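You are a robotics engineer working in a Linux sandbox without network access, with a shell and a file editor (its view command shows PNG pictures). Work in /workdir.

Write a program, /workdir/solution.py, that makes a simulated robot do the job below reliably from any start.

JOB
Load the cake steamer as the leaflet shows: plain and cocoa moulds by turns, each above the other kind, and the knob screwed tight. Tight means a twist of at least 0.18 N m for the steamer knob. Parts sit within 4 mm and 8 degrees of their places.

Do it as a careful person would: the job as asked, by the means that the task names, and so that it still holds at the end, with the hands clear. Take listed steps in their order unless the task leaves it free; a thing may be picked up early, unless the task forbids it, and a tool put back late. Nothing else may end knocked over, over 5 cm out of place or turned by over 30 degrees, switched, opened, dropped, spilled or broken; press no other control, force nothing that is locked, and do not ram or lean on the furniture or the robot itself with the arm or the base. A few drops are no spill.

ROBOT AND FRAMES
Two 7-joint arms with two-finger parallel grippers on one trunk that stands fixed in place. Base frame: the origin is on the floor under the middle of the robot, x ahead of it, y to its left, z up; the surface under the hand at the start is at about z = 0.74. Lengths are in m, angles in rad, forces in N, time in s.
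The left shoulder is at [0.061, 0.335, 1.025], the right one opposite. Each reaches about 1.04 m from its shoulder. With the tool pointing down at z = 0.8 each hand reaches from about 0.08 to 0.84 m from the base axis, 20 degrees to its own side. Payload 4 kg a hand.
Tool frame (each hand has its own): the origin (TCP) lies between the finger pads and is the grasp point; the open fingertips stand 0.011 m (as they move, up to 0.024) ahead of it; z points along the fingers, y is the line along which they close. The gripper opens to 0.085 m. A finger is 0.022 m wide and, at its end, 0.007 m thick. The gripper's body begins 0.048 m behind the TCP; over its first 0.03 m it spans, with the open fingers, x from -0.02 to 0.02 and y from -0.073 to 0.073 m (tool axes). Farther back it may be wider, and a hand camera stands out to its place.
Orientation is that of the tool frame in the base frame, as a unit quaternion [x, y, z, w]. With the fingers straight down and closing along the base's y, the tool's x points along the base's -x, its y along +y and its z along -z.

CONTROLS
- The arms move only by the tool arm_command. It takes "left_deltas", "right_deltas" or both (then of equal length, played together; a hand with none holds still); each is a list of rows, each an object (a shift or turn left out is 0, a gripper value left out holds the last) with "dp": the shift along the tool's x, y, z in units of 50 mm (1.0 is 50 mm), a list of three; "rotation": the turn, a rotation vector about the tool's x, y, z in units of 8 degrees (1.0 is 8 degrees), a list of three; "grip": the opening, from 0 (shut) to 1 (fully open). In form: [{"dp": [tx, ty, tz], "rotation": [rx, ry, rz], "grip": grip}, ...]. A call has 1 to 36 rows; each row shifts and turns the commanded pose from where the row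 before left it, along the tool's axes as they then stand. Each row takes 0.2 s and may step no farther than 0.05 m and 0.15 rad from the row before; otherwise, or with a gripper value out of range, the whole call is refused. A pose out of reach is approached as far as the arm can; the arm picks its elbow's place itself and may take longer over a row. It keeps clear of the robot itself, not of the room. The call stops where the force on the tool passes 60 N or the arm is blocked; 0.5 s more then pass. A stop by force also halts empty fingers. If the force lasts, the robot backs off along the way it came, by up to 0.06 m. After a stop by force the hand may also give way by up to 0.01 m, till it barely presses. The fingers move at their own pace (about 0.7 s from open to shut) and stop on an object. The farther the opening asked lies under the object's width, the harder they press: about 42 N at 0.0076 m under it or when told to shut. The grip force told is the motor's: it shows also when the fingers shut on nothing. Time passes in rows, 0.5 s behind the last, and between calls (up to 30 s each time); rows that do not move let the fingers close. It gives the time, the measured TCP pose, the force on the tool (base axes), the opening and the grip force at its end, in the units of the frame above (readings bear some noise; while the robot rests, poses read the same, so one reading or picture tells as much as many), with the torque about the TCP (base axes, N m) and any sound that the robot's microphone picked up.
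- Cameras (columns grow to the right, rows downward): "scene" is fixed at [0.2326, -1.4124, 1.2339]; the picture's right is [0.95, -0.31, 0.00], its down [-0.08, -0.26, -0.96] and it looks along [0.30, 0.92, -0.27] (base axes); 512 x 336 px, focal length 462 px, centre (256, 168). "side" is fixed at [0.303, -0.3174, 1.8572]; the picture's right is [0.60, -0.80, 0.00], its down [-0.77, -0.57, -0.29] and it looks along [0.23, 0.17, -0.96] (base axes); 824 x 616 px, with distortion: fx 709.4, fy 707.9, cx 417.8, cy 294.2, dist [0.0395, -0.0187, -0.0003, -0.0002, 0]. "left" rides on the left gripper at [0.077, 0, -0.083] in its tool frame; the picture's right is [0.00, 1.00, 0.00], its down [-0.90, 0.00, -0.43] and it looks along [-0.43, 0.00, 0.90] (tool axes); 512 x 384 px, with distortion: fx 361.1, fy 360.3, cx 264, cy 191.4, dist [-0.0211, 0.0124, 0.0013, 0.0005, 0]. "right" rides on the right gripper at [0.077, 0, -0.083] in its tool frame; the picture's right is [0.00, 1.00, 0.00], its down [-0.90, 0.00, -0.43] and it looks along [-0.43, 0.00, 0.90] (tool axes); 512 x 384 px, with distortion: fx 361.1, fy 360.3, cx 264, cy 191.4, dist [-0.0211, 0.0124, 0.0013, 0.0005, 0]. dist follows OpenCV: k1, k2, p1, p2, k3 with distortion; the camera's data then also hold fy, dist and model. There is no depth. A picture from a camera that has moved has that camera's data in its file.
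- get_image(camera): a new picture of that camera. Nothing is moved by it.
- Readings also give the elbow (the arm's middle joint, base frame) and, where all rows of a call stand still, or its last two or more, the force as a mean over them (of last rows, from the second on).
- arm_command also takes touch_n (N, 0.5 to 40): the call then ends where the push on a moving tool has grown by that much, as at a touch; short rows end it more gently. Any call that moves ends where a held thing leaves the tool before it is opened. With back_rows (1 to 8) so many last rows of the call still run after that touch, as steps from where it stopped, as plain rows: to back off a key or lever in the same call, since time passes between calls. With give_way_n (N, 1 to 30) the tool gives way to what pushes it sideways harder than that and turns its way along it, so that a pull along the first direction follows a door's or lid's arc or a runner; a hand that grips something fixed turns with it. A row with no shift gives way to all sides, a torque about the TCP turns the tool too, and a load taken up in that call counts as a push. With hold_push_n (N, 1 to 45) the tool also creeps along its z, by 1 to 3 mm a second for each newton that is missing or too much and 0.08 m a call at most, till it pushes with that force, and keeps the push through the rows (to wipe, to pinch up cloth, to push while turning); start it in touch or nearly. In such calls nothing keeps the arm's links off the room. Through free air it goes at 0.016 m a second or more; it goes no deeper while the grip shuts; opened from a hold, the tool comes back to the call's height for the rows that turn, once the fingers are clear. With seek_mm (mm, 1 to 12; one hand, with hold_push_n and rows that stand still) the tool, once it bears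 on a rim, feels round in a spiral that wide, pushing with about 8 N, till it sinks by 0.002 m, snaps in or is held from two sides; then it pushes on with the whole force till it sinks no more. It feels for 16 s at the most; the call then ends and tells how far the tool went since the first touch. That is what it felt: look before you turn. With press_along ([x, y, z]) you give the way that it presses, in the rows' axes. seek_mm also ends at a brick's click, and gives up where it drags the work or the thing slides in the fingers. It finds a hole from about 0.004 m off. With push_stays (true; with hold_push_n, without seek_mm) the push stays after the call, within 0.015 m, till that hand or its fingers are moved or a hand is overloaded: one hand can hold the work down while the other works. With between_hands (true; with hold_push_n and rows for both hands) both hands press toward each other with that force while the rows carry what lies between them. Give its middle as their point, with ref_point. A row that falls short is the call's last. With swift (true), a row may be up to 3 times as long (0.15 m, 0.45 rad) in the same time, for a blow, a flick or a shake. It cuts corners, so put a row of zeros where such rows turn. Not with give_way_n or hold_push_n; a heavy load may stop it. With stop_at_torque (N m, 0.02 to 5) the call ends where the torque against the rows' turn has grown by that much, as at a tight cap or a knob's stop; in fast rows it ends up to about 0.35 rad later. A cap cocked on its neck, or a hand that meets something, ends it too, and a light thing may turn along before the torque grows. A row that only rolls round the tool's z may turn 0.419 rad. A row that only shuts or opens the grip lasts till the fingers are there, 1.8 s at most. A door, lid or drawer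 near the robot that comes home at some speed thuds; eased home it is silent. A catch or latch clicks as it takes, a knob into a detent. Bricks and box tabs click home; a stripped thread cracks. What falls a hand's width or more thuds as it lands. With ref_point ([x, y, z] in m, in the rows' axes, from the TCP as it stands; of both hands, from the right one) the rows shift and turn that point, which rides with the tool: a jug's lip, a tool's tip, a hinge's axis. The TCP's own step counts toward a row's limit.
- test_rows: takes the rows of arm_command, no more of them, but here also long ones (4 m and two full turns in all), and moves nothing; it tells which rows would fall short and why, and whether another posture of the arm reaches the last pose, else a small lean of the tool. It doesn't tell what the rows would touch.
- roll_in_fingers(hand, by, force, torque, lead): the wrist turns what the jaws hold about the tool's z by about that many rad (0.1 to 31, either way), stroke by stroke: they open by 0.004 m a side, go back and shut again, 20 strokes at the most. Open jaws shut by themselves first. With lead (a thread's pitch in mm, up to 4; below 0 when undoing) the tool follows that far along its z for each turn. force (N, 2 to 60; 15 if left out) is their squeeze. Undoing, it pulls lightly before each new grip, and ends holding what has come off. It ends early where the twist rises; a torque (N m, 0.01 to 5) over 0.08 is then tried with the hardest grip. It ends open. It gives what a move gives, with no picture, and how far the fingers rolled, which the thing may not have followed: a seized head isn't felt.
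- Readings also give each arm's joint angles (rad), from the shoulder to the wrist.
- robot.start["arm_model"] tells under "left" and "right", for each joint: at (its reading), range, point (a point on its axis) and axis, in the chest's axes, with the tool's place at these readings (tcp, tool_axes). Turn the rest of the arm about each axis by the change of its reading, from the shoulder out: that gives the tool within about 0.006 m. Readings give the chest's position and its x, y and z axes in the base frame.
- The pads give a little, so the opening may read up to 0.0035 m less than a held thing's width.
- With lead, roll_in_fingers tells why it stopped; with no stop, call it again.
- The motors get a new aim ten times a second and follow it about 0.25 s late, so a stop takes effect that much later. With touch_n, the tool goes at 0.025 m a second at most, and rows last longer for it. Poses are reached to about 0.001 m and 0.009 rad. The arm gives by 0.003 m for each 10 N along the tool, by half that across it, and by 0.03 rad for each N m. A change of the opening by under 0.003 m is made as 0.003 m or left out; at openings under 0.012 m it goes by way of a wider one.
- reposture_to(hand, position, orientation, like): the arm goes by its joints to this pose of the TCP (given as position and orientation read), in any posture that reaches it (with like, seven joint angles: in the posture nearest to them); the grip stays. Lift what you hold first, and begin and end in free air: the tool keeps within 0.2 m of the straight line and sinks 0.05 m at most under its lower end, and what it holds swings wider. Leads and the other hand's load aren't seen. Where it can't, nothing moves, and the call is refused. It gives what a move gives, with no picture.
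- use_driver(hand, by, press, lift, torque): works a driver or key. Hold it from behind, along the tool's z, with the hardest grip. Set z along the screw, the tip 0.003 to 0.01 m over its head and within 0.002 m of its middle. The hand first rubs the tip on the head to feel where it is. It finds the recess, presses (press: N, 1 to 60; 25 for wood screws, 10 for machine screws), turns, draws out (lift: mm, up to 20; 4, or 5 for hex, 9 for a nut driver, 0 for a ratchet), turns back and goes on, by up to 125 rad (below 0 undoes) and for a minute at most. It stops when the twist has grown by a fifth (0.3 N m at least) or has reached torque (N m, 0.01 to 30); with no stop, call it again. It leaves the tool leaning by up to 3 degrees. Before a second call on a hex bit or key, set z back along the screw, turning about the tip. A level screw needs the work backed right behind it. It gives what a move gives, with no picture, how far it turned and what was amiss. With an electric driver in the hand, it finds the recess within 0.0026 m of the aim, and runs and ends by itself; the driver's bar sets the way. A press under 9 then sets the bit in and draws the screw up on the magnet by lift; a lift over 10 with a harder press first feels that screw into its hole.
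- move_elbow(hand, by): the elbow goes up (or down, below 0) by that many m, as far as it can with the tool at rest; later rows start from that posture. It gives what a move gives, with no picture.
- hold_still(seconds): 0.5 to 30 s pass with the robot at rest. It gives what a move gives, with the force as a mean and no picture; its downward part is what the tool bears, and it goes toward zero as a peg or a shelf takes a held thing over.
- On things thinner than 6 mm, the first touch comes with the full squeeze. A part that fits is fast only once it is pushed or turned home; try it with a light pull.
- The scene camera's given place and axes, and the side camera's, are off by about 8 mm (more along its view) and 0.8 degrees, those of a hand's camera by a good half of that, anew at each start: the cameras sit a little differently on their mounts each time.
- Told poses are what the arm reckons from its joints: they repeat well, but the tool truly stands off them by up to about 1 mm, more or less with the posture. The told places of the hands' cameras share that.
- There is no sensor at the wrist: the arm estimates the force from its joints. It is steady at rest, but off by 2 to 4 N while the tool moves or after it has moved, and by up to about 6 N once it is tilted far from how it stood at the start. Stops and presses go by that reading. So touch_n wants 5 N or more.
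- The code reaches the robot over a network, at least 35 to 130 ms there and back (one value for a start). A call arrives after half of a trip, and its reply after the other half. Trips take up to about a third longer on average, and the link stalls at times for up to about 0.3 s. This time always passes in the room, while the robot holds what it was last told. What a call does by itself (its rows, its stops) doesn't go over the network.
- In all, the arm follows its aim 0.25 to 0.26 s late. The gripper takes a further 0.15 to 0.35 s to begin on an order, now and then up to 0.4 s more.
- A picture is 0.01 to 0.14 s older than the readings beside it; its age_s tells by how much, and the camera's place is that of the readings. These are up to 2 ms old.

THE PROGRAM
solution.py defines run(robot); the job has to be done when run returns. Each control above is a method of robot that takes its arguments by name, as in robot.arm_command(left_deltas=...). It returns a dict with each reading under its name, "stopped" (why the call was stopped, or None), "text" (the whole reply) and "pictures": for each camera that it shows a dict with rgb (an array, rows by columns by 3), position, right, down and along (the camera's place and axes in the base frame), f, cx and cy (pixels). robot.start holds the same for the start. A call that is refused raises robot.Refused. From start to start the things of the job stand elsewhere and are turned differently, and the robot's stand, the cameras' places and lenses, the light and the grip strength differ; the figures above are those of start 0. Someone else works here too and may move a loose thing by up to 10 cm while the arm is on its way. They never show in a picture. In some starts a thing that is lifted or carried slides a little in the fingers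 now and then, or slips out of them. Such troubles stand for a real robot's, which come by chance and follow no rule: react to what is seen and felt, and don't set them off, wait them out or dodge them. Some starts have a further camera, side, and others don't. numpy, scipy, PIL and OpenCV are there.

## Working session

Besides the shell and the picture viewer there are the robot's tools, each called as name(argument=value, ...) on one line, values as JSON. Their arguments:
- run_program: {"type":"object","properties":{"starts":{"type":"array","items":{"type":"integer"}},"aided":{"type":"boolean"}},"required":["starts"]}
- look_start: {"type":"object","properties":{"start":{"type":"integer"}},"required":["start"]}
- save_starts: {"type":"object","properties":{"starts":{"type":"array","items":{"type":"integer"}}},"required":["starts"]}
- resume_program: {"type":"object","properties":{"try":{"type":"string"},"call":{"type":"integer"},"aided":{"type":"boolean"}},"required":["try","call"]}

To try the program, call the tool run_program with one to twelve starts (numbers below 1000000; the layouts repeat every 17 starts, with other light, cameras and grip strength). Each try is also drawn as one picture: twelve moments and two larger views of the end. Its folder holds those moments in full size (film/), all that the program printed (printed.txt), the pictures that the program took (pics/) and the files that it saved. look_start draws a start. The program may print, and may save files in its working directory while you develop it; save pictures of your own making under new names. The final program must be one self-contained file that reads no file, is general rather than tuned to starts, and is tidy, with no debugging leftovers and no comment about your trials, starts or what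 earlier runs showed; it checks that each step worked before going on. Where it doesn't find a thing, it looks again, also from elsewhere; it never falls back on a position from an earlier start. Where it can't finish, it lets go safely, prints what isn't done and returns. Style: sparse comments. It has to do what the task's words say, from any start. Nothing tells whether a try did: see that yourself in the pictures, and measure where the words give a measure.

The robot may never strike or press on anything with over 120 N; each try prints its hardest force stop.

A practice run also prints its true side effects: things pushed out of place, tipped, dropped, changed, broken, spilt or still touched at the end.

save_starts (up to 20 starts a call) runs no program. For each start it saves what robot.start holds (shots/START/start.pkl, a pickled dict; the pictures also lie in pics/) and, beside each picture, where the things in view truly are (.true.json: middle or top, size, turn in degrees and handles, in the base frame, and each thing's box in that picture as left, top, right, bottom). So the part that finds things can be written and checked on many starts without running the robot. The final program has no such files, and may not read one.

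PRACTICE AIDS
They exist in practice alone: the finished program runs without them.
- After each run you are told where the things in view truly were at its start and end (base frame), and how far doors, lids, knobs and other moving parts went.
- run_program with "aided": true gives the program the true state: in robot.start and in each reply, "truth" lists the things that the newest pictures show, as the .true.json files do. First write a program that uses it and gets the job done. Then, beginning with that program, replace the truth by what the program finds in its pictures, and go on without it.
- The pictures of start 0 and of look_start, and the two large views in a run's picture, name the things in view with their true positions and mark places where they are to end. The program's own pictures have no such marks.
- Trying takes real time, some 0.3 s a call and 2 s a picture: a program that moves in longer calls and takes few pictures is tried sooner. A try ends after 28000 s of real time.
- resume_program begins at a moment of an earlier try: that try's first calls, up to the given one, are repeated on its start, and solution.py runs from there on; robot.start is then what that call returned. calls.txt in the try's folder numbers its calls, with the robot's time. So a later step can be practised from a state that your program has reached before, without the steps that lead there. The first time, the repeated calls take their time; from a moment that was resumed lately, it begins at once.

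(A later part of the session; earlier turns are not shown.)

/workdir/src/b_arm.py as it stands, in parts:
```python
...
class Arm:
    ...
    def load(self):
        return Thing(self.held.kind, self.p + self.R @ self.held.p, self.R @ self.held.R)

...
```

```bash
cd /workdir && tail -40 runs/021_start0/dev.txt; python3 - <<'E'
import pickle,numpy as np
from scipy.spatial.transform import Rotation
for run in ('021_start0','021_start4'):
    L=pickle.load(open(f'runs/{run}/log.pkl','rb'))
    print(run,len(L))
    a=313 if run.endswith('0') else 319
    for i,(k,kw,r) in enumerate(L):
        if i<a-3: continue
        if i>a+45: break
        if k!='arm_command': print(i+1,k);continue
        h='left' if 'left_deltas' in kw else 'right'
        R=Rotation.from_quat(r[h+'_orientation']).as_matrix()
        print(i+1,h[0],len(kw[h+'_deltas']),f"t{r['t']:.1f}",np.round(r[h+'_position'],4),f"h{np.degrees(np.arctan2(-R[0,1],R[1,1])):.0f} l{np.degrees(np.arctan2(-R[2,0],-R[2,2])):.0f}",'F',r[h+'_contact_force'],'T',r[h+'_torque'],r[h+'_grip_width'],r['stopped'] or '')
    break
E
```

```text
[218 t360 x56] == 9 cocoa right cost 0.77 lean 8 h -260->-310
[221 t367 x57]   refind 0.65 moved [ 0.4 -0.3 -0.4] cocoa err [-1.   1.8  0.5] tilt 0.0/0
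[224 t372 x57]   feel left 0.7 F [-0.8 -1.2  0.4]
[228 t380 x58]   load 0.47/0.77 cocoa err [-1.7  0.4  1.5] tilt 0.5/0 moved [ 1.5  0.4 -0.5] w 0.0539 prior  err [-0.3  1.4  1.2] tilt 0.3/0
[228 t380 x58]   stack 0.82/207 stand err [-2.  -0.2 -0.6] tilt 0.0/0 yaw -1.4 | plain err [-1.1 -0.1 -0.7] tilt 0.5/0 s=0.80/85
[230 t384 x58]   feel left 1.0 F [ 1.7 -2.5  0.2]
[235 t391 x59]   stack 0.87/203 stand err [-1.4  0.8 -0.8] tilt 0.0/0 yaw -1.5 | cocoa err [-2.1  1.3 -1. ] tilt 0.6/0 s=0.90/80
[238 t393 x60]   stack 0.81/157 stand err [-1.1  0.1  0.1] tilt 0.0/0 yaw -1.6 | cocoa err [-1.4 -0.  -0.7] tilt 0.9/0 s=0.80/64
[238 t393 x60] == 10 spacer right cost 1.07 lean -34 h -250->-250
[241 t397 x61]   refind 0.76 moved [-0.3  0.1 -0.1] spacer err [-1.   1.5 -0. ] tilt 0.0/0
[244 t402 x61]   feel left 0.7 F [2.  0.2 2.8]
[248 t408 x62]   load 0.79/0.83 spacer err [-1.3  1.1 -0.1] tilt 0.1/0 moved [0.2 0.2 0.1] w 0.0175 prior  err [-1.2  1.3 -0.1] tilt 0.0/0
[250 t413 x62]   feel left 1.4 F [1.6 0.  1.5]
[251 t416 x62]   feel left 1.1 F [ 1.8 -1.8  0.4]
[256 t421 x63]   stack 0.93/195 stand err [-1.2 -0.1 -0.6] tilt 0.0/0 yaw -1.6 | spacer err [-0.3  0.  -0.7] tilt 0.0/0 s=0.84/31
[259 t424 x64]   stack 0.84/179 stand err [-1.6  0.8 -0.5] tilt 0.0/0 yaw -1.7 | spacer err [-0.9  0.5 -0.6] tilt 0.0/0 s=0.82/50
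[259 t424 x64] == 11 cover right cost 0.52 lean -20 h -250->-250
[262 t429 x65]   refind 0.88 moved [-0.4 -1.1 -0.5] cover err [-1.   0.7 -0. ] tilt 0.0/0
[265 t434 x65]   feel left 1.0 F [ 1.6 -0.5  0.6]
[269 t442 x66]   load 0.84/0.83 cover err [-1.3  0.6  0. ] tilt 0.3/0 moved [-1.1  0.3  0.4] w 0.0203 prior  err [-0.7 -0.1  0.8] tilt 0.3/0
[271 t447 x66]   feel left 0.9 F [ 0.8 -1.3  0.8]
[272 t449 x66]   feel left 0.5 F [ 0.6 -1.2 -2. ]
[277 t454 x67]   stack 0.99/273 stand err [-1.3  0.1 -0.2] tilt 0.0/0 yaw -1.7 | cover err [-1.3  1.2 -0.3] tilt 0.5/0 s=0.99/273
[281 t466 x68]   stack 0.99/198 stand err [ 0.3 -0.4  0.2] tilt 0.0/0 yaw -1.7 | cover err [0.3 0.5 0.2] tilt 0.3/0 s=0.99/198
[281 t466 x68] == 12 sleeve left cost 0.28 lean -30 h 120->120
[284 t471 x69]   refind 0.87 moved [0.1 0.2 0.3] sleeve err [-0.   0.7 -0.7] tilt 0.0/0
[287 t476 x69]   feel left 0.5 F [1.  1.9 2. ]
[291 t482 x70]   load 0.60/0.62 sleeve err [-0.7  0.6 -0.6] tilt 0.2/0 moved [-0.  -0.   0.1] w 0.0203 prior  err [-0.7  0.6 -0.5] tilt 0.2/0
[293 t486 x70]   feel left 0.9 F [0.5 2.  0.1]
[294 t487 x70]   feel left 0.7 F [ 1.5  3.3 -0.6]
[299 t493 x71]   stack 0.98/223 stand err [-0.  -0.2 -0.2] tilt 0.0/0 yaw -1.7 | sleeve err [-0.1 -0.1 -0.1] tilt 0.0/0 s=0.99/76
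[303 t501 x72]   stack 0.95/212 stand err [-1.   0.   0.3] tilt 0.0/0 yaw -1.7 | sleeve err [-1.   0.2  0.5] tilt 0.0/0 s=0.90/96
[303 t501 x72] == 13 knob right cost 0.05 lean -10 h -130->-130
[306 t508 x73]   refind 0.60 moved [-0.5 -0.1 -0.1] knob err [-0.9  1.4 -0.5] tilt 0.0/0
[309 t513 x73]   feel left 0.7 F [ 0.7 -0.4  0.9]
[313 t518 x74]   load 0.43/0.67 knob err [-1.8 -0.4 -3.4] tilt 0.3/0 moved [-1.9 -0.1  2. ] w 0.0311 prior  err [-0.7  0.7 -1.1] tilt 0.3/0
[315 t521 x74]   feel left 1.9 F [-2.7 -1.6  4. ]
[316 t522 x74]   feel left 1.8 F [-2.7 -1.5  4.3]
[686 t1003 x74] TROUBLE the knob does not get tight
[686 t1003 x74] end, real 2215 cpu 45
021_start0 686
311 r 4 t515.5 [ 0.7754 -0.3444  0.8329] h-130 l-10 F [-0.1, 0.2, -2.0] T [-0.01, -0.06, -0.24] 0.0311 
312 r 10 t518.2 [ 0.642  -0.1457  0.9725] h-130 l-10 F [2.8, -0.1, 0.7] T [0.03, 0.35, -0.13] 0.0311 
313 get_image
314 r 1 t519.4 [ 0.6432 -0.1443  0.9742] h-130 l-10 F [0.8, -0.7, -1.1] T [-0.02, 0.02, -0.15] 0.0311 
315 r 6 t521.2 [ 0.6435 -0.1442  0.962 ] h-130 l-10 F [-2.7, -1.6, 4.0] T [0.11, -0.08, -0.08] 0.0311 
316 r 1 t522.0 [ 0.6436 -0.1444  0.9619] h-130 l-10 F [-2.7, -1.5, 4.3] T [0.1, -0.08, -0.09] 0.0311 
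317 r 1 t523.3 [ 0.6436 -0.1445  0.9618] h-130 l-10 F [-2.8, -1.6, 4.3] T [0.12, -0.09, -0.09] 0.0311 
318 r 2 t524.4 [ 0.6427 -0.1441  0.9575] h-140 l-10 F [-4.7, -1.1, 0.8] T [0.25, -0.4, -0.29] 0.0311 
319 r 2 t525.3 [ 0.6429 -0.1438  0.9575] h-150 l-10 F [-2.2, -0.9, -0.3] T [0.09, -0.05, -0.03] 0.0311 
320 r 2 t526.4 [ 0.6429 -0.1436  0.9575] h-160 l-10 F [-3.4, -1.9, -0.6] T [0.08, 0.01, -0.13] 0.0311 
321 r 2 t527.4 [ 0.6427 -0.1433  0.9577] h-170 l-10 F [-3.6, -0.2, -1.5] T [0.06, 0.09, -0.19] 0.0311 
322 r 2 t528.4 [ 0.6431 -0.1434  0.9578] h-180 l-10 F [-1.5, 1.0, -2.8] T [-0.04, 0.25, -0.11] 0.0311 
323 r 2 t529.4 [ 0.6431 -0.143   0.9577] h170 l-10 F [-4.1, 0.2, -2.6] T [0.24, -0.1, -0.09] 0.0311 
324 r 2 t530.6 [ 0.6436 -0.1433  0.9579] h160 l-10 F [-3.0, -0.4, -4.3] T [0.42, -0.15, -0.16] 0.0311 
325 r 2 t531.5 [ 0.6457 -0.1441  0.9573] h150 l-10 F [-1.4, 1.4, -6.3] T [0.21, -0.07, -0.1] 0.0311 
326 r 1 t533.1 [ 0.6455 -0.1444  0.9575] h150 l-10 F [-1.9, 0.4, -0.3] T [-0.08, -0.35, -0.15] 0.0437 
327 r 1 t534.0 [ 0.6469 -0.1453  0.991 ] h150 l-10 F [0.9, -0.2, 0.2] T [-0.09, 0.06, -0.12] 0.0441 
328 r 31 t540.8 [ 0.6449 -0.1452  0.9898] h-0 l0 F [1.7, -0.8, -1.1] T [-0.05, 0.18, -0.14] 0.0437 
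329 r 4 t542.2 [ 0.6447 -0.1451  0.9535] h-0 l-0 F [-0.8, 0.5, 0.6] T [-0.11, -0.12, -0.12] 0.0437 
330 r 1 t543.9 [ 0.6445 -0.1447  0.9541] h-0 l-0 F [0.1, 0.2, 2.0] T [-0.13, -0.01, -0.12] 0.0311 
331 r 2 t544.8 [ 0.6448 -0.144   0.9536] h-10 l0 F [0.1, -2.2, 3.0] T [0.19, -0.04, -0.04] 0.0311 
332 r 2 t545.8 [ 0.6449 -0.1436  0.9536] h-20 l0 F [2.3, -1.0, 3.9] T [0.39, 0.12, -0.12] 0.0311 
333 r 2 t546.8 [ 0.6447 -0.1433  0.9539] h-30 l0 F [2.8, 1.3, 3.4] T [0.04, -0.02, -0.08] 0.0311 
334 r 2 t547.7 [ 0.6451 -0.1429  0.9539] h-40 l0 F [3.9, -0.5, 3.4] T [0.4, 0.05, -0.1] 0.0311 
335 r 2 t548.7 [ 0.6451 -0.1429  0.954 ] h-50 l0 F [2.8, 1.8, 4.4] T [-0.07, -0.24, -0.14] 0.0311 
336 r 2 t549.8 [ 0.6449 -0.1432  0.9542] h-60 l-0 F [5.4, 1.2, 6.0] T [0.37, -0.13, -0.04] 0.0311 
337 r 2 t550.7 [ 0.645  -0.1433  0.9542] h-70 l-0 F [6.3, 1.8, 5.5] T [0.4, -0.08, -0.15] 0.0311 
338 r 2 t551.7 [ 0.6454 -0.1432  0.9541] h-80 l0 F [5.8, 2.6, 6.8] T [0.38, -0.23, -0.1] 0.0308 
339 r 2 t552.7 [ 0.6456 -0.1435  0.9542] h-90 l-0 F [5.8, 2.2, 8.1] T [0.06, -0.3, -0.18] 0.0308 
340 r 2 t553.6 [ 0.6456 -0.1441  0.9544] h-100 l-0 F [7.3, 2.8, 9.2] T [0.17, -0.36, -0.07] 0.0308 
341 r 2 t554.6 [ 0.6459 -0.1453  0.9542] h-110 l0 F [8.5, 1.5, 11.5] T [0.03, -0.08, -0.3] 0.0308 
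342 r 2 t555.6 [ 0.6462 -0.146   0.9541] h-120 l-0 F [11.9, -0.9, 11.0] T [0.14, 0.2, -0.17] 0.0308 
343 r 2 t556.6 [ 0.6458 -0.1452  0.9543] h-130 l-0 F [11.3, -1.2, 16.5] T [0.02, -0.17, -0.1] 0.0308 
344 r 2 t557.5 [ 0.6455 -0.1447  0.9544] h-140 l-0 F [11.3, -1.7, 17.7] T [-0.03, -0.34, -0.19] 0.0308 
345 r 2 t558.6 [ 0.6453 -0.1441  0.9543] h-150 l-0 F [13.2, -1.8, 16.9] T [0.08, 0.04, -0.22] 0.0308 
346 r 2 t559.6 [ 0.645  -0.1438  0.954 ] h-160 l-0 F [11.5, -1.0, 17.0] T [0.12, -0.34, -0.16] 0.0308 
347 r 2 t560.7 [ 0.6449 -0.1445  0.9536] h-170 l-0 F [12.2, -2.7, 18.2] T [0.11, -0.09, -0.13] 0.0308 
348 r 2 t561.7 [ 0.6447 -0.1448  0.9535] h-180 l-0 F [12.5, -2.1, 18.8] T [0.19, -0.41, -0.17] 0.0308 
349 r 2 t562.7 [ 0.6445 -0.145   0.9536] h170 l-0 F [10.8, -2.1, 20.5] T [0.25, -0.24, -0.19] 0.0308 
350 r 2 t563.6 [ 0.6442 -0.1454  0.9535] h160 l0 F [11.7, -4.4, 19.8] T [0.19, -0.06, -0.12] 0.0308 
351 r 2 t564.6 [ 0.6439 -0.1458  0.9534] h150 l0 F [9.8, -5.6, 21.5] T [0.34, -0.22, -0.18] 0.0308 
352 r 2 t565.6 [ 0.6438 -0.1466  0.9532] h140 l-0 F [8.8, -6.5, 22.3] T [0.24, -0.22, -0.22] 0.0308 
353 r 2 t566.7 [ 0.6439 -0.1474  0.9528] h130 l-0 F [10.0, -5.9, 24.5] T [-0.1, 0.05, -0.09] 0.0308 
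354 r 2 t567.7 [ 0.6431 -0.1469  0.9528] h120 l-0 F [7.0, -8.3, 23.6] T [0.12, -0.27, -0.17] 0.0308 
355 r 2 t568.7 [ 0.6431 -0.1475  0.9522] h110 l-0 F [6.4, -10.2, 26.5] T [0.17, -0.09, -0.24] 0.0308 
356 r 2 t569.7 [ 0.643  -0.1479  0.9519] h100 l-0 F [5.5, -11.2, 25.0] T [0.1, -0.36, -0.17] 0.0308 
357 r 2 t570.9 [ 0.6422 -0.1469  0.9517] h90 l-0 F [1.3, -15.1, 29.1] T [-0.19, -0.15, -0.2] 0.0308 
358 r 2 t571.9 [ 0.6423 -0.147   0.9513] h80 l-0 F [1.6, -18.8, 28.1] T [0.24, 0.01, -0.19] 0.0308 
359 r 2 t572.9 [ 0.6437 -0.1456  0.9514] h70 l-0 F [-1.4, -15.6, 25.7] T [-0.22, -0.35, -0.22] 0.0308 
```

```bash
cd /workdir && ls runs; ls runs/021_start0 | grep -v '^x' ; for r in 010 011 012 013 014 015; do echo == $r; for d in runs/${r}_*; do ls $d | tr '\n' ' '; echo; tail -c 1500 $d/printed.txt; done; done
```

```text
002_start0
003_start0
004_start0
005_start0
006_start0
007_start0
008_start0
009_start0
010_start0
011_start0
012_start0
013_start0
014_start0
015_start0
016_start1
016_start10
016_start12
016_start14
016_start2
016_start3
016_start5
016_start8
017_start8
018_start8
019_start0
019_start3
020_start0
020_start2
020_start3
020_start4
021_start0
021_start2
021_start3
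021_start4
calls.txt
dev.txt
film
film.png
log.pkl
pics
printed.txt
solution.py
== 010
calls.txt film film.png pics printed.txt solution.py x001_right_start.pkl x002_right_touch.pkl x003_right_push.pkl x004_right_roll.pkl x005_right_roll.pkl x006_right_roll.pkl 
16, 0.07, -0.2] w 0.0455 t 422.8 stopped None
     stand [ 0.646 -0.144  0.74 ] 4.0 0 [0.74, 0.929]
     cover [ 0.646 -0.144  0.872] 73.0 0 [0.872, 0.898]
     sleeve [ 0.646 -0.145  0.898] 76.0 0 [0.898, 0.918]
     knob [ 0.646 -0.144  0.922] -89.0 0 [0.922, 0.94]
5, 0.2]
left_torque: [-0.23, 0.0, -0.08]
left_grip_width: 0.0301
left_gripper_force: 0.0
left_joint angles: [0.033, 0.286, 0.339, 1.754, -0.101, 1.121, 1.033]
left_elbow: [0.1809, 0.332, 1.4281]
right_position: [0.6449, -0.1436, 0.9538]
right_orientation: [-0.399, 0.917, 0.002, -0.003]
right_contact_force: [-0.8, -2.7, -0.9]
right_mean force: [-0.66, -2.6, -0.82]
right_torque: [0.42, -0.13, -0.23]
right_grip_width: 0.0455
right_gripper_force: 0.0
right_joint angles: [0.504, 0.836, 0.501, 0.934, -0.37, 1.454, -2.426]
right_elbow: [0.3381, -0.1828, 1.3051]
chest position: [-0.0001, -0.0001, 1.0248]
chest axes: [[1.0, 0.0, 0.0], [0.0, 1.0, 0.0], [0.0, 0.0, 1.0]]
fingers rolled: 6.301
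strokes: 3
{'stopped': None, 't': 456.0, 'chest position': [-0.0001, -0.0001, 1.0248], 'chest axes': [[1.0, 0.0, 0.0], [0.0, 1.0, 0.0], [0.0, 0.0, 1.0]], 'fingers rolled': 6.301, 'strokes': 3, 'pictures': {}}
-- roll tcp [ 0.6449 -0.1436  0.9538] F [-0.8 -2.7 -0.9] T [0.42, -0.13, -0.23] w 0.0455 t 456.0 stopped None
     stand [ 0.646 -0.144  0.74 ] 4.0 0 [0.74, 0.929]
     cover [ 0.646 -0.144  0.872] 73.0 0 [0.872, 0.898]
     sleeve [ 0.646 -0.145  0.898] 76.0 0 [0.898, 0.918]
     knob [ 0.646 -0.144  0.921] -90.0 0 [0.921, 0.939]
== 011
calls.txt film film.png pics printed.txt solution.py x001_right_roll.pkl x002_right_roll.pkl x003_right_roll.pkl 
{'stopped': None, 't': 517.5, 'fingers rolled': 12.915, 'strokes': 5} ['fingers rolled: 12.915', 'strokes: 5']
-- roll tcp [ 0.6451 -0.1438  0.9521] h -333 F [ 0.4 -0.1  0.1] T [0.05, -0.14, -0.14] w 0.0455 t 517.5 stopped None
    [('stand', [0.646, -0.144, 0.74], 4.0, 0), ('cover', [0.646, -0.144, 0.872], 73.0, 0), ('sleeve', [0.646, -0.145, 0.898], 76.0, 0), ('knob', [0.646, -0.144, 0.919], -110.0, 0)]
{'stopped': None, 't': 543.2, 'fingers rolled': 3.002, 'strokes': 3} ['fingers rolled: 3.002', 'strokes: 3']
-- roll tcp [ 0.6446 -0.1439  0.9518] h -325 F [ 0.6 -1.1  0.3] T [0.2, -0.05, -0.1] w 0.0455 t 543.2 stopped None
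    [('stand', [0.646, -0.144, 0.74], 4.0, 0), ('cover', [0.646, -0.144, 0.872], 73.0, 0), ('sleeve', [0.646, -0.145, 0.898], 76.0, 0), ('knob', [0.646, -0.144, 0.918], 78.0, 0)]
{'stopped': None, 't': 568.7, 'fingers rolled': 3.002, 'strokes': 3} ['fingers rolled: 3.002', 'strokes: 3']
-- roll tcp [ 0.6441 -0.1438  0.9518] h -317 F [ 0.4 -2.1 -1.3] T [0.29, 0.05, -0.24] w 0.0455 t 568.7 stopped None
    [('stand', [0.646, -0.144, 0.74], 4.0, 0), ('cover', [0.646, -0.144, 0.872], 73.0, 0), ('sleeve', [0.646, -0.145, 0.898], 75.0, 0), ('knob', [0.646, -0.144, 0.918], -93.0, 0)]
== 012
calls.txt film film.png pics printed.txt solution.py x001_right_roll.pkl x002_right_roll.pkl x003_right_roll.pkl 
se to the torque asked for']
-- roll tcp [ 0.6441 -0.1439  0.9523] h -145 F [ 0.1 -2.4 -0.7] T [0.32, 0.01, -0.27] w 0.0455 t 591.0 stopped the twist at the wrist rose to the torque asked for
    [('stand', [0.646, -0.144, 0.74], 4.0, 0), ('cover', [0.646, -0.144, 0.872], 73.0, 0), ('sleeve', [0.646, -0.145, 0.898], 75.0, 0), ('knob', [0.646, -0.144, 0.918], -102.0, 0)]
{'stopped': 'the twist at the wrist rose to the torque asked for', 't': 603.4, 'fingers rolled': 0.017, 'strokes': 2} ['fingers rolled: 0.017', 'strokes: 2', 'stopped: the twist at the wrist rose to the torque asked for']
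-- roll tcp [ 0.6443 -0.1438  0.9524] h -147 F [ 0.4 -1.3 -0.2] T [0.16, 0.01, -0.1] w 0.0455 t 603.4 stopped the twist at the wrist rose to the torque asked for
    [('stand', [0.645, -0.144, 0.74], 5.0, 0), ('cover', [0.646, -0.144, 0.872], 74.0, 0), ('sleeve', [0.646, -0.144, 0.898], 76.0, 0), ('knob', [0.645, -0.144, 0.918], -105.0, 0)]
{'stopped': 'the twist at the wrist rose to the torque asked for', 't': 615.7, 'fingers rolled': 0.0, 'strokes': 2} ['fingers rolled: 0.0', 'strokes: 2', 'stopped: the twist at the wrist rose to the torque asked for']
-- roll tcp [ 0.6441 -0.1436  0.9527] h -147 F [-0.9 -0.9 -1.2] T [0.01, -0.2, -0.23] w 0.0455 t 615.7 stopped the twist at the wrist rose to the torque asked for
    [('stand', [0.645, -0.144, 0.74], 5.0, 0), ('cover', [0.646, -0.144, 0.872], 74.0, 0), ('sleeve', [0.645, -0.144, 0.898], 76.0, 0), ('knob', [0.645, -0.144, 0.918], -105.0, 0)]
== 013
calls.txt film film.png pics printed.txt solution.py 
open h -144.7 Tz -0.27 Fz -0.7 knob -102.0 stand 4.0 the twist at the wrist rose to the torque asked for []
free cw h -149.5 Tz 0.0 Fz -1.0 knob -102.0 stand 4.0  []
free ccw h -144.6 Tz -0.1 Fz -1.9 knob -102.0 stand 4.0  []
shut h -144.6 Tz -0.11 Fz -1.2 knob -102.0 stand 4.0  []
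15 h -129.8 Tz -0.39 Fz 0.7 knob -87.0 stand 4.0  []
15 h -114.7 Tz -0.29 Fz -0.9 knob -72.0 stand 4.0  []
15 h -99.4 Tz -0.24 Fz 1.2 knob -57.0 stand 4.0  []
-10 h -109.2 Tz -0.23 Fz -0.9 knob -66.0 stand 4.0  []
-10 h -119.2 Tz -0.03 Fz -0.9 knob -76.0 stand 4.0  []
-5 h -123.9 Tz -0.14 Fz -2.4 knob -81.0 stand 4.0  []
-5 h -129.2 Tz -0.04 Fz -1.7 knob -86.0 stand 4.0  []
-3 h -132.1 Tz -0.03 Fz 0.1 knob -89.0 stand 4.0  []
-3 h -135.1 Tz -0.04 Fz -0.1 knob -92.0 stand 4.0  []
-3 h -137.8 Tz 0.02 Fz 0.8 knob -95.0 stand 4.0  []
-3 h -141.1 Tz -0.08 Fz 0.0 knob -98.0 stand 4.0  []
-3 h -143.9 Tz 0.05 Fz 0.7 knob -101.0 stand 4.0  []
-3 h -146.8 Tz 0.04 Fz -1.3 knob -104.0 stand 4.0  []
-3 h -149.7 Tz 0.09 Fz -0.9 knob -107.0 stand 4.0  []
-3 h -152.7 Tz 0.17 Fz -1.4 knob -110.0 stand 4.0  []
-3 h -155.8 Tz 0.26 Fz -0.9 knob -112.0 stand 2.0  []
-3 h -158.9 Tz 0.16 Fz -1.6 knob -115.0 stand 0.0  []
-5 h -163.8 Tz 0.15 Fz 0.3 knob -119.0 stand -4.0  []
-5 h -168.9 Tz 0.0 Fz -0.5 knob -124.0 stand -8.0  []
== 014
calls.txt film film.png pics printed.txt solution.py 
_elbow', 'right_position', 'right_orientation', 'right_contact_force', 'right_mean force', 'right_torque', 'right_grip_width', 'right_gripper_force', 'right_joint angles', 'right_elbow', 'chest position', 'chest axes', 'truth', 'pictures'])
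[-0.04, -0.07, -0.24] 
[0.03, 0.07, 0.05] 
0 h -169.2 z 0.9523 Tz -0.08 Fz 23.9 knob -124.0 stand -8.0  []
30 h -139.8 z 0.9512 Tz -0.32 Fz 23.0 knob -98.0 stand -8.0  []
-10 h -148.9 z 0.9499 Tz 0.11 Fz 24.3 knob -105.0 stand -8.0  []
-10 h -158.6 z 0.9493 Tz 0.0 Fz 25.3 knob -113.0 stand -8.0  []
-5 h -163.7 z 0.9487 Tz 0.33 Fz 24.9 knob -116.0 stand -8.0  []
-5 h -168.6 z 0.9478 Tz 0.21 Fz 24.7 knob -119.0 stand -8.0  []
-5 h -173.3 z 0.9474 Tz 0.19 Fz 24.1 knob -122.0 stand -8.0  []
-5 h -178.7 z 0.946 Tz 0.33 Fz 24.1 knob -123.0 stand -8.0  []
-5 h -183.5 z 0.945 Tz 0.16 Fz 25.5 knob -125.0 stand -8.0  []
-5 h -188.6 z 0.9442 Tz 0.3 Fz 24.7 knob -126.0 stand -8.0  []
-5 h -193.9 z 0.9435 Tz 0.06 Fz 24.5 knob -127.0 stand -8.0  []
-5 h -198.9 z 0.9426 Tz 0.17 Fz 24.8 knob -127.0 stand -8.0  []
-5 h -203.5 z 0.9422 Tz 0.41 Fz 25.3 knob -129.0 stand -8.0  []
-5 h -208.6 z 0.942 Tz 0.44 Fz 24.3 knob -133.0 stand -8.0  []
-5 h -213.2 z 0.9415 Tz 0.56 Fz 23.1 knob -136.0 stand -8.0  []
-5 h -218.3 z 0.9414 Tz 0.63 Fz 25.5 knob -140.0 stand -8.0  []
-10 h -228.6 z 0.9397 Tz 0.27 Fz 23.7 knob -144.0 stand -8.0  []
-10 h -239.0 z 0.9369 Tz 0.08 Fz 24.1 knob -144.0 stand -8.0  []
-10 h -248.6 z 0.9346 Tz 0.28 Fz 23.9 knob -144.0 stand -8.0  []
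== 015
calls.txt film film.png pics printed.txt solution.py 
topped in row 2 (right hand): the torque grew by the amount asked; the commanded pose is 
  reset h -80.6 z 0.9526 Tz -0.24 0 Fz -1.6 G 41.9 knob -38.0 stand 4.0 rel -42.0 
0.2 0 h -91.6 z 0.9526 Tz -0.18 [-0.17  0.01] Fz 0.0 G 42.2 knob -49.0 stand 4.0 rel -53.0 stopped in row 9 (right hand): the torque grew by the amount asked; the commanded pose is 
  reset h -56.6 z 0.9524 Tz -0.18 0 Fz 0.0 G 42.0 knob -14.0 stand 4.0 rel -18.0 
0.25 0 h -110.4 z 0.9522 Tz -0.1 [-0.13  0.01] Fz -2.0 G 41.5 knob -67.0 stand 4.0 rel -71.0 
  reset h -75.6 z 0.9523 Tz 0.01 0 Fz -0.6 G 42.3 knob -32.0 stand 4.0 rel -36.0 
0.3 8 h -129.3 z 0.952 Tz -0.09 [-0.18  0.03] Fz 7.9 G 41.3 knob -86.0 stand 4.0 rel -90.0 
  reset h -94.6 z 0.952 Tz -0.04 0 Fz 8.1 G 41.9 knob -51.0 stand 4.0 rel -55.0 
0.35 8 h -148.0 z 0.9518 Tz 0.09 [-0.07  0.04] Fz 7.6 G 41.4 knob -104.0 stand 4.0 rel -108.0 
  reset h -113.4 z 0.9518 Tz -0.17 0 Fz 4.5 G 41.8 knob -69.0 stand 4.0 rel -73.0 
0.4 8 h -141.5 z 0.9517 Tz -0.27 [-0.18  0.05] Fz 1.6 G 41.5 knob -97.0 stand 4.0 rel -101.0 stopped in row 20 (right hand): the torque grew by the amount asked; the commanded pose is
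  reset h -105.8 z 0.9518 Tz -0.13 0 Fz 1.5 G 41.3 knob -62.0 stand 4.0 rel -66.0 
0.4 8 h -155.0 z 0.9515 Tz -0.15 [-0.31  0.07] Fz -2.4 G 42.0 knob -110.0 stand 4.0 rel -114.0 stopped in row 34 (right hand): the torque grew by the amount asked; the commanded pose is
  reset h -119.8 z 0.9515 Tz -0.1 0 Fz -1.7 G 41.7 knob -76.0 stand 8.0 rel -84.0 
```

```bash
cd /workdir && python3 - <<'E'
import pickle,numpy as np
from scipy.spatial.transform import Rotation
for run in ('021_start0',):
    L=pickle.load(open(f'runs/{run}/log.pkl','rb'))
    for i,(k,kw,r) in enumerate(L):
        if i<360 or i%8: continue
        if k!='arm_command': print(i+1,k);continue
        h='left' if 'left_deltas' in kw else 'right'
        R=Rotation.from_quat(r[h+'_orientation']).as_matrix()
        tr={t['name']:t for t in r.get('truth',[])}
        print(i+1,h[0],len(kw[h+'_deltas']),f"t{r['t']:.1f}",np.round(r[h+'_position'],4),f"h{np.degrees(np.arctan2(-R[0,1],R[1,1])):.0f} l{np.degrees(np.arctan2(-R[2,0],-R[2,2])):.0f}",'F',r[h+'_contact_force'],'T',r[h+'_torque'][2],r[h+'_grip_width'],r['stopped'] or '', len(tr))
E
```

```text
361 r 2 t574.8 [ 0.6439 -0.144   0.9514] h50 l-0 F [-1.3, -16.2, 26.7] T -0.26 0.0308  9
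369 r 2 t592.9 [ 0.6442 -0.1436  0.9513] h-40 l-0 F [0.7, -0.1, -12.7] T -0.19 0.0304  9
377 r 2 t600.9 [ 0.644  -0.1441  0.9506] h-120 l0 F [1.2, -0.4, -14.3] T -0.17 0.0304  9
385 r 2 t610.8 [ 0.6439 -0.1446  0.9495] h160 l-0 F [1.0, -1.2, -12.9] T -0.11 0.0304  9
393 r 2 t620.7 [ 0.6433 -0.1437  0.9506] h80 l-0 F [1.1, -0.5, -13.4] T -0.2 0.0304  9
401 r 1 t637.9 [ 0.6441 -0.1423  0.9521] h0 l0 F [1.8, 0.8, 0.1] T -0.15 0.0311  9
409 r 2 t645.6 [ 0.6438 -0.143   0.9517] h-80 l-0 F [-3.7, 2.7, 7.9] T -0.15 0.0311  9
417 r 2 t653.5 [ 0.6432 -0.1429  0.9514] h-160 l-0 F [-5.6, 3.6, 12.9] T 0.03 0.0311  9
425 r 2 t661.5 [ 0.6446 -0.1433  0.951 ] h120 l-0 F [-5.9, 5.6, 16.9] T -0.2 0.0311  9
433 r 2 t669.2 [ 0.6444 -0.1428  0.9502] h40 l0 F [-1.6, 7.7, 20.2] T -0.28 0.0308  9
441 r 2 t687.0 [ 0.6443 -0.1439  0.9485] h-50 l-0 F [-0.4, -1.3, -14.3] T -0.26 0.0308  9
449 r 2 t695.8 [ 0.6447 -0.1434  0.9487] h-130 l0 F [0.2, 0.7, -13.4] T -0.21 0.0308  9
457 r 2 t703.7 [ 0.6445 -0.1439  0.9494] h150 l0 F [0.3, -1.7, -13.0] T -0.19 0.0308  9
465 r 2 t712.8 [ 0.644  -0.1436  0.9497] h70 l0 F [0.4, -0.1, -14.9] T -0.1 0.0308  9
473 r 2 t730.7 [ 0.6443 -0.1465  0.9503] h-10 l0 F [-1.1, -6.0, 4.0] T -0.17 0.0315  9
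481 r 2 t738.5 [ 0.642  -0.1437  0.9499] h-90 l-0 F [-3.8, -7.9, 9.1] T -0.13 0.0315  9
489 r 2 t746.3 [ 0.6479 -0.1436  0.9492] h-170 l-0 F [-3.0, 6.8, 13.8] T -0.09 0.0315  9
497 r 2 t754.1 [ 0.6447 -0.1457  0.9491] h110 l-0 F [10.6, 4.3, 18.8] T -0.06 0.0315  9
505 r 1 t763.1 [ 0.6464 -0.1475  0.9503] h40 l-0 F [0.3, -1.4, -2.5] T -0.2 0.0441  9
513 r 2 t781.5 [ 0.6441 -0.1449  0.9476] h-60 l-0 F [0.3, 0.2, -13.6] T -0.22 0.0308  9
521 r 2 t789.8 [ 0.6446 -0.1442  0.9472] h-140 l-0 F [0.7, -1.4, -14.3] T -0.25 0.0308  9
529 r 2 t798.5 [ 0.644  -0.1441  0.9473] h140 l-0 F [1.5, -1.4, -13.4] T -0.19 0.0308  9
537 r 2 t807.0 [ 0.6441 -0.1443  0.947 ] h60 l-0 F [2.9, -2.6, -15.3] T -0.24 0.0308  9
545 r 2 t824.6 [ 0.6438 -0.141   0.9512] h-20 l0 F [-0.3, 4.3, 10.9] T -0.29 0.0308  9
553 r 2 t832.4 [ 0.6436 -0.1434  0.9491] h-100 l-0 F [-6.1, 13.6, 34.8] T -0.29 0.0304  9
561 r 2 t840.2 [ 0.6436 -0.1429  0.9477] h-180 l-0 F [-9.7, 15.6, 35.5] T -0.3 0.0304  9
569 r 2 t848.3 [ 0.6452 -0.1455  0.9467] h100 l-0 F [-7.6, 13.0, 35.2] T -0.23 0.0304  9
577 r 36 t864.1 [ 0.6408 -0.1541  0.9218] h-60 l1 F [-1.8, 1.0, 0.8] T -0.41 0.0444  9
585 r 2 t874.2 [ 0.6444 -0.1438  0.9465] h-70 l-0 F [-0.7, -2.9, -1.7] T -0.38 0.0  9
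593 r 2 t882.4 [ 0.6444 -0.144   0.9462] h-150 l0 F [-0.5, -1.9, -0.4] T -0.29 0.0  9
601 r 2 t890.3 [ 0.644  -0.1441  0.9465] h130 l0 F [1.3, -0.8, -0.5] T -0.26 0.0  9
609 r 2 t898.9 [ 0.6438 -0.1441  0.9463] h50 l-0 F [1.7, -1.0, -1.2] T -0.21 0.0  9
617 r 2 t916.3 [ 0.6441 -0.1434  0.946 ] h-30 l0 F [-0.1, -0.4, -1.9] T -0.25 0.0  9
625 r 2 t924.5 [ 0.6438 -0.1442  0.9462] h-110 l0 F [0.3, -2.9, 0.0] T -0.2 0.0  9
633 r 2 t932.4 [ 0.6435 -0.1442  0.9468] h170 l-0 F [1.1, -1.1, -0.8] T -0.29 0.0  9
641 r 2 t940.4 [ 0.6441 -0.1437  0.9468] h90 l-0 F [0.4, -1.1, -1.0] T -0.33 0.0  9
649 r 8 t956.7 [ 0.6451 -0.1441  0.9476] h-0 l0 F [1.9, 0.4, -0.4] T -0.21 0.0441  9
657 r 2 t964.9 [ 0.6434 -0.1447  0.9463] h-70 l-0 F [1.2, -1.1, -1.1] T -0.22 0.0  9
665 r 2 t973.0 [ 0.6437 -0.1441  0.9465] h-150 l0 F [1.6, -1.0, -1.9] T -0.15 0.0  9
673 r 2 t980.7 [ 0.6438 -0.1441  0.946 ] h130 l0 F [0.1, -1.8, -0.2] T -0.31 0.0  9
681 r 2 t988.9 [ 0.6435 -0.1443  0.9458] h50 l0 F [1.5, 0.5, -1.3] T -0.23 0.0  9
```

```bash
cd /workdir && grep -n -A14 "== 9" runs/021_start4/dev.txt | cut -c1-220; cat runs/011_start0/solution.py | grep -n roll_in; cat runs/010_start0/solution.py | grep -n roll_in;  cat runs/012_start0/solution.py | grep -n roll_in; python3 - <<'E'
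import pickle,numpy as np
from scipy.spatial.transform import Rotation
L=pickle.load(open(f'runs/021_start4/log.pkl','rb'))
for i,(k,kw,r) in enumerate(L):
    if not 218<i<246: continue
    co=[(np.round(t['centre'],3).tolist(),t['tilt']) for t in r.get('truth',[]) if 'cocoa' in t['name'] and (t['centre'][2]>.81 or t['centre'][2]<.765)]
    if k!='arm_command': print(i+1,k,co);continue
    h='left' if 'left_deltas' in kw else 'right'
    print(i+1,h[0],len(kw[h+'_deltas']),f"t{r['t']:.1f}",np.round(r[h+'_position'],4),'F',r[h+'_contact_force'],r[h+'_grip_width'],r[h+'_gripper_force'],r['stopped'] or '')
E
```

```text
71:[221 t380 x56] == 9 cocoa left cost 2.21 lean -32 h 110->110
72-[225 t389 x57]   refind 0.75 moved [0.5 0.8 0.1] cocoa err [-0.2  1.1 -0.8] tilt 0.0/0
73-[228 t394 x57]   feel left 0.7 F [0.2 0.7 2.6]
74-[232 t400 x58]   load 0.00/0.09 cocoa err [74.9 70.8 46.2] tilt 0.2/0 moved [ 0. -0. -0.] w 0.0493 prior  err [74.9 70.8 46.2] tilt 0.2/0
75-[232 t400 x58]   stack 0.88/121 stand err [-1.  -0.5  0.3] tilt 0.0/0 yaw 0.2 | plain err [-1.2 -1.3  0. ] tilt 0.6/0 s=0.84/114
76-[234 t403 x58]   feel left 0.3 F [-0.1 -0.7  1.3]
77-[239 t409 x59]   stack 0.76/197 stand err [-0.4 -0.1 -0.5] tilt 0.0/0 yaw 0.4 | cocoa err [74.  -1.1 51.1] tilt 0.7/0 s=0.20/80
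78-[242 t412 x60]   stack 0.74/151 stand err [-0.3  0.   0.2] tilt 0.0/0 yaw 0.4 | cocoa err [74.2 -1.3 52. ] tilt 1.0/0 s=0.19/58
79-[242 t412 x60] == 10 spacer left cost 1.07 lean -34 h 110->110
80-[245 t416 x61]   refind 0.82 moved [ 0.  -0.2  0.2] spacer err [-0.4 -0.  -1.1] tilt 0.0/0
81-[248 t420 x61]   feel left 1.0 F [0.2 0.  0.3]
82-[252 t426 x62]   load 0.75/0.83 spacer err [-0.7  0.7 -0.6] tilt 0.3/0 moved [-0.5  0.1 -0.4] w 0.0176 prior  err [-0.4  0.1 -0.7] tilt 0.4/0
83-[254 t431 x62]   feel left 0.7 F [1.2 0.6 2.6]
84-[255 t434 x62]   feel left 0.7 F [-1.4 -0.9  2.4]
85-[260 t440 x63]   stack 0.89/184 stand err [-0.9 -0.2 -0.5] tilt 0.0/0 yaw 0.5 | spacer err [-1.2 -0.5 -0.5] tilt 0.0/0 s=0.76/29
454:        a.read(robot.roll_in_fingers(hand='right',by=(31,3,3)[i],force=20,torque=0.25,lead=0.8));extra(a.reply);show(s,a,'roll')
457:        a.read(robot.roll_in_fingers(hand='right',by=6.3,force=20,torque=0.25,lead=0.8));print(a.reply['text'][-700:]);print({k:v for k,v in a.reply.items() if not k.startswith(('left','right','text','truth'))});show(s,a,'roll')
454:        a.read(robot.roll_in_fingers(hand='right',by=(12,6,3)[i],force=20,torque=0.25,lead=0.8));extra(a.reply);show(s,a,'roll')
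220 r 17 t379.8 [ 0.6778 -0.0955  0.9905] F [-0.3, 2.1, -0.6] 0.0853 0.0 
221 get_image [([0.633, -0.097, 0.822], 0), ([0.7, 0.118, 0.76], 0)]
222 r 13 t383.5 [ 0.4002 -0.4409  1.0391] F [-0.1, 0.2, -0.8] 0.0853 0.0 
223 l 1 t385.0 [0.4009 0.4406 1.0384] F [-0.5, 0.0, 0.2] 0.0853 0.1 
224 l 14 t389.1 [0.6984 0.1218 0.8421] F [-0.3, 0.9, 0.8] 0.0853 0.0 
225 get_image [([0.633, -0.097, 0.822], 0), ([0.7, 0.118, 0.76], 0)]
226 l 1 t391.2 [0.6979 0.1221 0.8417] F [0.9, -0.1, 1.4] 0.0662 0.0 
227 l 1 t392.2 [0.6987 0.1218 0.8271] F [-0.5, -0.5, 1.3] 0.0662 0.0 
228 l 8 t394.4 [0.6983 0.1221 0.7867] F [0.2, 0.7, 2.6] 0.0662 0.0 
229 l 1 t395.7 [0.6983 0.1221 0.7869] F [-0.2, 0.1, 2.0] 0.0493 0.0 
230 l 4 t397.1 [0.6978 0.1221 0.8422] F [-1.3, -0.9, 1.5] 0.0493 0.1 
231 l 9 t399.5 [ 0.7068 -0.0232  0.8959] F [1.1, 0.2, 0.7] 0.0493 0.1 
232 get_image [([0.633, -0.097, 0.822], 0), ([0.718, 0.177, 0.76], 0)]
233 l 1 t400.9 [ 0.7063 -0.0234  0.8963] F [1.1, 0.1, 0.9] 0.0493 0.1 
234 l 10 t403.4 [ 0.7058 -0.0232  0.8512] F [-0.1, -0.7, 1.3] 0.0493 0.0 
235 l 1 t405.0 [ 0.7058 -0.0232  0.8512] F [-0.1, -0.5, 1.2] 0.0605 0.0 
236 l 3 t406.2 [ 0.7056 -0.0231  0.8976] F [1.6, 0.0, 0.4] 0.0605 0.1 
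237 l 1 t407.4 [ 0.7055 -0.0233  0.8967] F [2.0, 0.1, 0.9] 0.0853 0.1 
238 l 3 t408.7 [ 0.6596 -0.031   0.9914] F [0.1, -1.2, 1.6] 0.0853 0.1 
239 get_image [([0.633, -0.097, 0.822], 0), ([0.718, 0.177, 0.76], 0)]
240 l 1 t410.4 [ 0.6593 -0.0305  0.9916] F [0.1, -1.6, 1.1] 0.0605 0.0 
241 l 2 t411.6 [ 0.6667 -0.055   0.9894] F [0.5, 0.1, 2.4] 0.0605 0.1 
242 get_image [([0.633, -0.097, 0.822], 0), ([0.718, 0.177, 0.76], 0)]
243 l 1 t412.9 [ 0.6667 -0.055   0.9891] F [0.8, -0.1, 2.2] 0.0482 0.2 
244 l 10 t415.7 [0.7673 0.1214 0.8398] F [0.3, 0.3, 0.6] 0.0482 0.0 
245 get_image [([0.633, -0.097, 0.822], 0), ([0.718, 0.177, 0.76], 0)]
246 l 1 t417.0 [0.767  0.1214 0.8408] F [0.1, 0.1, 1.4] 0.0292 0.0 
```

```bash
cd /workdir && tail -12 runs/021_start3/dev.txt | cut -c1-200; python3 - <<'E'
import pickle,numpy as np
for run,name in (('021_start3','stand'),('021_start4','cocoa'),('021_start2','cocoa'),('021_start0','cocoa')):
    L=pickle.load(open(f'runs/{run}/log.pkl','rb'))
    prev=None
    print(run,len(L))
    for i,(k,kw,r) in enumerate(L):
        tr=r.get('truth',[])
        if run=='021_start3' and i>len(L)-16:
            print(i+1,k,list(kw)[:1],r.get('t'),r.get('left_position'),r.get('right_position'),[(t['name'][:6],t['centre']) for t in tr if name in t['name'] or (t['centre'][2]>.765 and abs(t['centre'][1])<.15)],list(r.get('pictures',{})))
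E
```

```text
[132 t221 x41]   refind 0.63 moved [-0.4 -0.7 -0.5] spacer err [-0.5 -0.7 -0.6] tilt 0.0/0
[135 t225 x41]   feel left 0.5 F [1.  1.4 0.5]
[139 t230 x42]   load 0.77/0.82 spacer err [ 0.6  0.2 -0.3] tilt 0.3/0 moved [-0.6  0.1 -0.8] w 0.0176 prior  err [ 0.7  0.2 -1.2] tilt 0.3/0
[141 t235 x42]   feel left 0.3 F [-0.4  1.8  0.2]
[142 t240 x42]   feel left 1.4 F [0.6 1.2 3.6]
[147 t248 x43]   stack 0.90/184 stand err [-0.3  0.5 -1.6] tilt 0.0/0 yaw -0.3 | spacer err [-1.3  0.5 -1.6] tilt 0.0/0 s=0.81/26
[150 t258 x44]   stack 0.96/181 stand err [-0.2  0.5 -1.2] tilt 0.0/0 yaw -0.1 | spacer err [-1.3  0.6 -1.1] tilt 0.0/0 s=0.89/19
[150 t258 x44] == 5 tier left cost 1.69 lean 35 h 70->240
[153 t263 x45]   refind 0.90 moved [0.  0.2 0.1] tier err [-0.1  0.3 -0. ] tilt 0.0/0 yaw 0.1
[156 t267 x45]   feel left 0.6 F [1.6 0.2 0.7]
[158 t270 x45] TROUBLE the left hand has no clear way
[158 t270 x45] end, real 321 cpu 33
021_start3 158
144 arm_command ['right_deltas'] 243.7 [0.4002, 0.4393, 1.0403] [0.5631, -0.0916, 0.978] [('steame', [0.56, -0.083, 0.834]), ('spacer', [0.561, -0.083, 0.803]), ('cocoa ', [0.53, -0.04, 0.771]), ('plain ', [0.603, -0.052, 0.771]), ('cocoa ', [0.589, -0.125, 0.771]), ('plain ', [0.517, -0.112, 0.771]), ('steame', [0.875, -0.054, 0.873])] []
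145 arm_command ['right_deltas'] 245.5 [0.4002, 0.4393, 1.0403] [0.5632, -0.0916, 0.9771] [('steame', [0.56, -0.083, 0.834]), ('spacer', [0.561, -0.083, 0.803]), ('cocoa ', [0.53, -0.04, 0.771]), ('plain ', [0.603, -0.052, 0.771]), ('cocoa ', [0.589, -0.125, 0.771]), ('plain ', [0.517, -0.112, 0.771]), ('steame', [0.875, -0.054, 0.873])] []
146 arm_command ['right_deltas'] 248.1 [0.4002, 0.4393, 1.0403] [0.5506, -0.0509, 0.9908] [('steame', [0.56, -0.083, 0.834]), ('spacer', [0.561, -0.083, 0.803]), ('cocoa ', [0.53, -0.04, 0.771]), ('plain ', [0.603, -0.052, 0.771]), ('cocoa ', [0.589, -0.125, 0.771]), ('plain ', [0.517, -0.112, 0.771])] []
147 get_image ['camera'] None None None [('steame', [0.56, -0.083, 0.834]), ('spacer', [0.561, -0.083, 0.803]), ('cocoa ', [0.53, -0.04, 0.771]), ('plain ', [0.603, -0.052, 0.771]), ('cocoa ', [0.589, -0.125, 0.771]), ('plain ', [0.517, -0.112, 0.771])] []
148 arm_command ['right_deltas'] 253.5 [0.4002, 0.4393, 1.0403] [0.4008, -0.4407, 1.0406] [('steame', [0.56, -0.083, 0.834]), ('spacer', [0.561, -0.083, 0.803]), ('cocoa ', [0.53, -0.04, 0.771]), ('plain ', [0.603, -0.052, 0.771]), ('cocoa ', [0.589, -0.125, 0.771]), ('plain ', [0.517, -0.112, 0.771])] []
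149 arm_command ['left_deltas'] 257.8 [0.5543, -0.0499, 0.9913] [0.4006, -0.4402, 1.0393] [('steame', [0.56, -0.083, 0.834]), ('spacer', [0.561, -0.083, 0.803]), ('cocoa ', [0.53, -0.04, 0.771]), ('plain ', [0.603, -0.052, 0.771]), ('cocoa ', [0.589, -0.125, 0.771]), ('plain ', [0.517, -0.112, 0.771]), ('steame', [0.875, -0.054, 0.873])] []
150 get_image ['camera'] None None None [('steame', [0.56, -0.083, 0.834]), ('spacer', [0.561, -0.083, 0.803]), ('cocoa ', [0.53, -0.04, 0.771]), ('plain ', [0.603, -0.052, 0.771]), ('cocoa ', [0.589, -0.125, 0.771]), ('plain ', [0.517, -0.112, 0.771]), ('steame', [0.875, -0.054, 0.873])] []
151 arm_command ['left_deltas'] 260.0 [0.5543, -0.0498, 0.9913] [0.4005, -0.4403, 1.0393] [('steame', [0.56, -0.083, 0.834]), ('spacer', [0.561, -0.083, 0.803]), ('cocoa ', [0.53, -0.04, 0.771]), ('plain ', [0.603, -0.052, 0.771]), ('cocoa ', [0.589, -0.125, 0.771]), ('plain ', [0.517, -0.112, 0.771]), ('steame', [0.875, -0.054, 0.873])] []
152 arm_command ['left_deltas'] 262.6 [0.6641, 0.2482, 0.8302] [0.4005, -0.4403, 1.0393] [('steame', [0.56, -0.083, 0.834]), ('spacer', [0.561, -0.083, 0.803]), ('cocoa ', [0.53, -0.04, 0.771]), ('plain ', [0.603, -0.052, 0.771]), ('cocoa ', [0.589, -0.125, 0.771]), ('plain ', [0.517, -0.112, 0.771])] []
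153 get_image ['camera'] None None None [('steame', [0.56, -0.083, 0.834]), ('spacer', [0.561, -0.083, 0.803]), ('cocoa ', [0.53, -0.04, 0.771]), ('plain ', [0.603, -0.052, 0.771]), ('cocoa ', [0.589, -0.125, 0.771]), ('plain ', [0.517, -0.112, 0.771])] []
154 arm_command ['left_deltas'] 264.2 [0.6643, 0.2479, 0.8295] [0.4005, -0.4403, 1.0394] [('steame', [0.56, -0.083, 0.834]), ('spacer', [0.561, -0.083, 0.803]), ('cocoa ', [0.53, -0.04, 0.771]), ('plain ', [0.603, -0.052, 0.771]), ('cocoa ', [0.589, -0.125, 0.771]), ('plain ', [0.517, -0.112, 0.771])] []
155 arm_command ['left_deltas'] 265.1 [0.6643, 0.2488, 0.8157] [0.4005, -0.4403, 1.0393] [('steame', [0.56, -0.083, 0.834]), ('spacer', [0.561, -0.083, 0.803]), ('cocoa ', [0.53, -0.04, 0.771]), ('plain ', [0.603, -0.052, 0.771]), ('cocoa ', [0.589, -0.125, 0.771]), ('plain ', [0.517, -0.112, 0.771])] []
156 arm_command ['left_deltas'] 267.3 [0.6642, 0.249, 0.7756] [0.4005, -0.4403, 1.0393] [('steame', [0.56, -0.083, 0.834]), ('spacer', [0.561, -0.083, 0.803]), ('cocoa ', [0.53, -0.04, 0.771]), ('plain ', [0.603, -0.052, 0.771]), ('cocoa ', [0.589, -0.125, 0.771]), ('plain ', [0.517, -0.112, 0.771])] []
157 arm_command ['left_deltas'] 269.1 [0.6641, 0.249, 0.7755] [0.4005, -0.4403, 1.0393] [('steame', [0.56, -0.083, 0.834]), ('spacer', [0.561, -0.083, 0.803]), ('cocoa ', [0.53, -0.04, 0.771]), ('plain ', [0.603, -0.052, 0.771]), ('cocoa ', [0.589, -0.125, 0.771]), ('plain ', [0.517, -0.112, 0.771])] []
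158 arm_command ['left_deltas'] 270.4 [0.664, 0.2486, 0.8299] [0.4005, -0.4403, 1.0393] [('steame', [0.56, -0.083, 0.834]), ('spacer', [0.561, -0.083, 0.803]), ('cocoa ', [0.53, -0.04, 0.771]), ('plain ', [0.603, -0.052, 0.771]), ('cocoa ', [0.589, -0.125, 0.771]), ('plain ', [0.517, -0.112, 0.771])] []
021_start4 705
021_start2 189
021_start0 686
```

```bash
cd /workdir && head -12 runs/021_start3/dev.txt | cut -c1-200; python3 - <<'E'
import pickle,numpy as np,glob
for run in ['021_start3','021_start4','021_start2','021_start0','020_start0','020_start2','020_start3','020_start4','019_start0','019_start3']:
    try: L=pickle.load(open(f'runs/{run}/log.pkl','rb'))
    except Exception as e: print(run,e);continue
    print(run,len(L))
    known=[]
    for i,(k,kw,r) in enumerate(L[:330]):
        tr=r.get('truth',[])
        for t in tr:
            if t['foot_top_z'][0]>.75 or 'leaflet' in t['name']: continue
            c=np.array(t['centre'])
            if not any(n==t['name'] and np.linalg.norm(c-q)<.006 for n,q in known):
                known.append((t['name'],c))
                if i>0:
                    pr=[x for x in L[:i+1] if 'left_position' in x[2]][-2:]
                    print('  ',i+1,t['name'],c,[(x[2]['t'],np.round(x[2]['left_position'],2).tolist(),np.round(x[2]['right_position'],2).tolist()) for x in pr][-1]) if (i>45 or 'stand' in t['name']) else None
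E
```

```text
[1 t4 x0]   reposture left [-0.372  0.138 -0.061  1.731  0.005  1.274  1.707]
[2 t7 x0]   reposture right [-0.356  0.138 -0.044  1.731  0.007  1.274  1.705]
[14 t28 x6] cal 5 ('stand err [-0.3  0.3 -0.2] tilt 0.0/0 yaw -0.2', array([ 0.3,  1. , -1.9]), array([ 0.15, -0.17, -0.15]))
[41 t69 x19] cal 5 ('stand err [ 0.1  0.7 -0.7] tilt 0.0/0 yaw -0.3', array([ 1.6,  1.3, 10. ]), array([0.23, 0.54, 0.18]))
[57 t93 x27] recognise 14 cov0.94 tie0.94 coc0.91 coc0.91 sle0.90 pla0.89 pla0.88 coc0.88 spa0.87 pla0.86 spa0.86 coc0.83 pla0.79 kno0.67
[57 t93 x27] == 0 plain left cost 0.09 lean -16 h 80->80
[61 t110 x28]   refind 0.89 moved [0.2 0.4 0.4] plain err [-0.3  0.3  0.5] tilt 0.0/0
[64 t115 x28]   feel left 0.7 F [-1.3  1.   1.6]
[68 t122 x29]   load 0.91/0.95 plain err [ 0.1 -0.1  2.1] tilt 0.5/0 moved [0.1 0.  1.8] w 0.0528 prior  err [0.3 0.4 3.9] tilt 0.5/0
[68 t122 x29]   stack 0.92/476 stand err [-0.   0.7  0.5] tilt 0.0/0 yaw -0.1 | []
[70 t126 x29]   feel left 1.8 F [-0.5  2.6  5.2]
[75 t132 x30]   stack 0.91/433 stand err [ 0.   0.4 -0.5] tilt 0.0/0 yaw -0.2 | plain err [-0.6  0.1 -0.4] tilt 0.0/0 s=0.91/68
021_start3 158Traceback (most recent call last):
  File "<stdin>", line 10, in <module>
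KeyError: 'foot_top_z'
```

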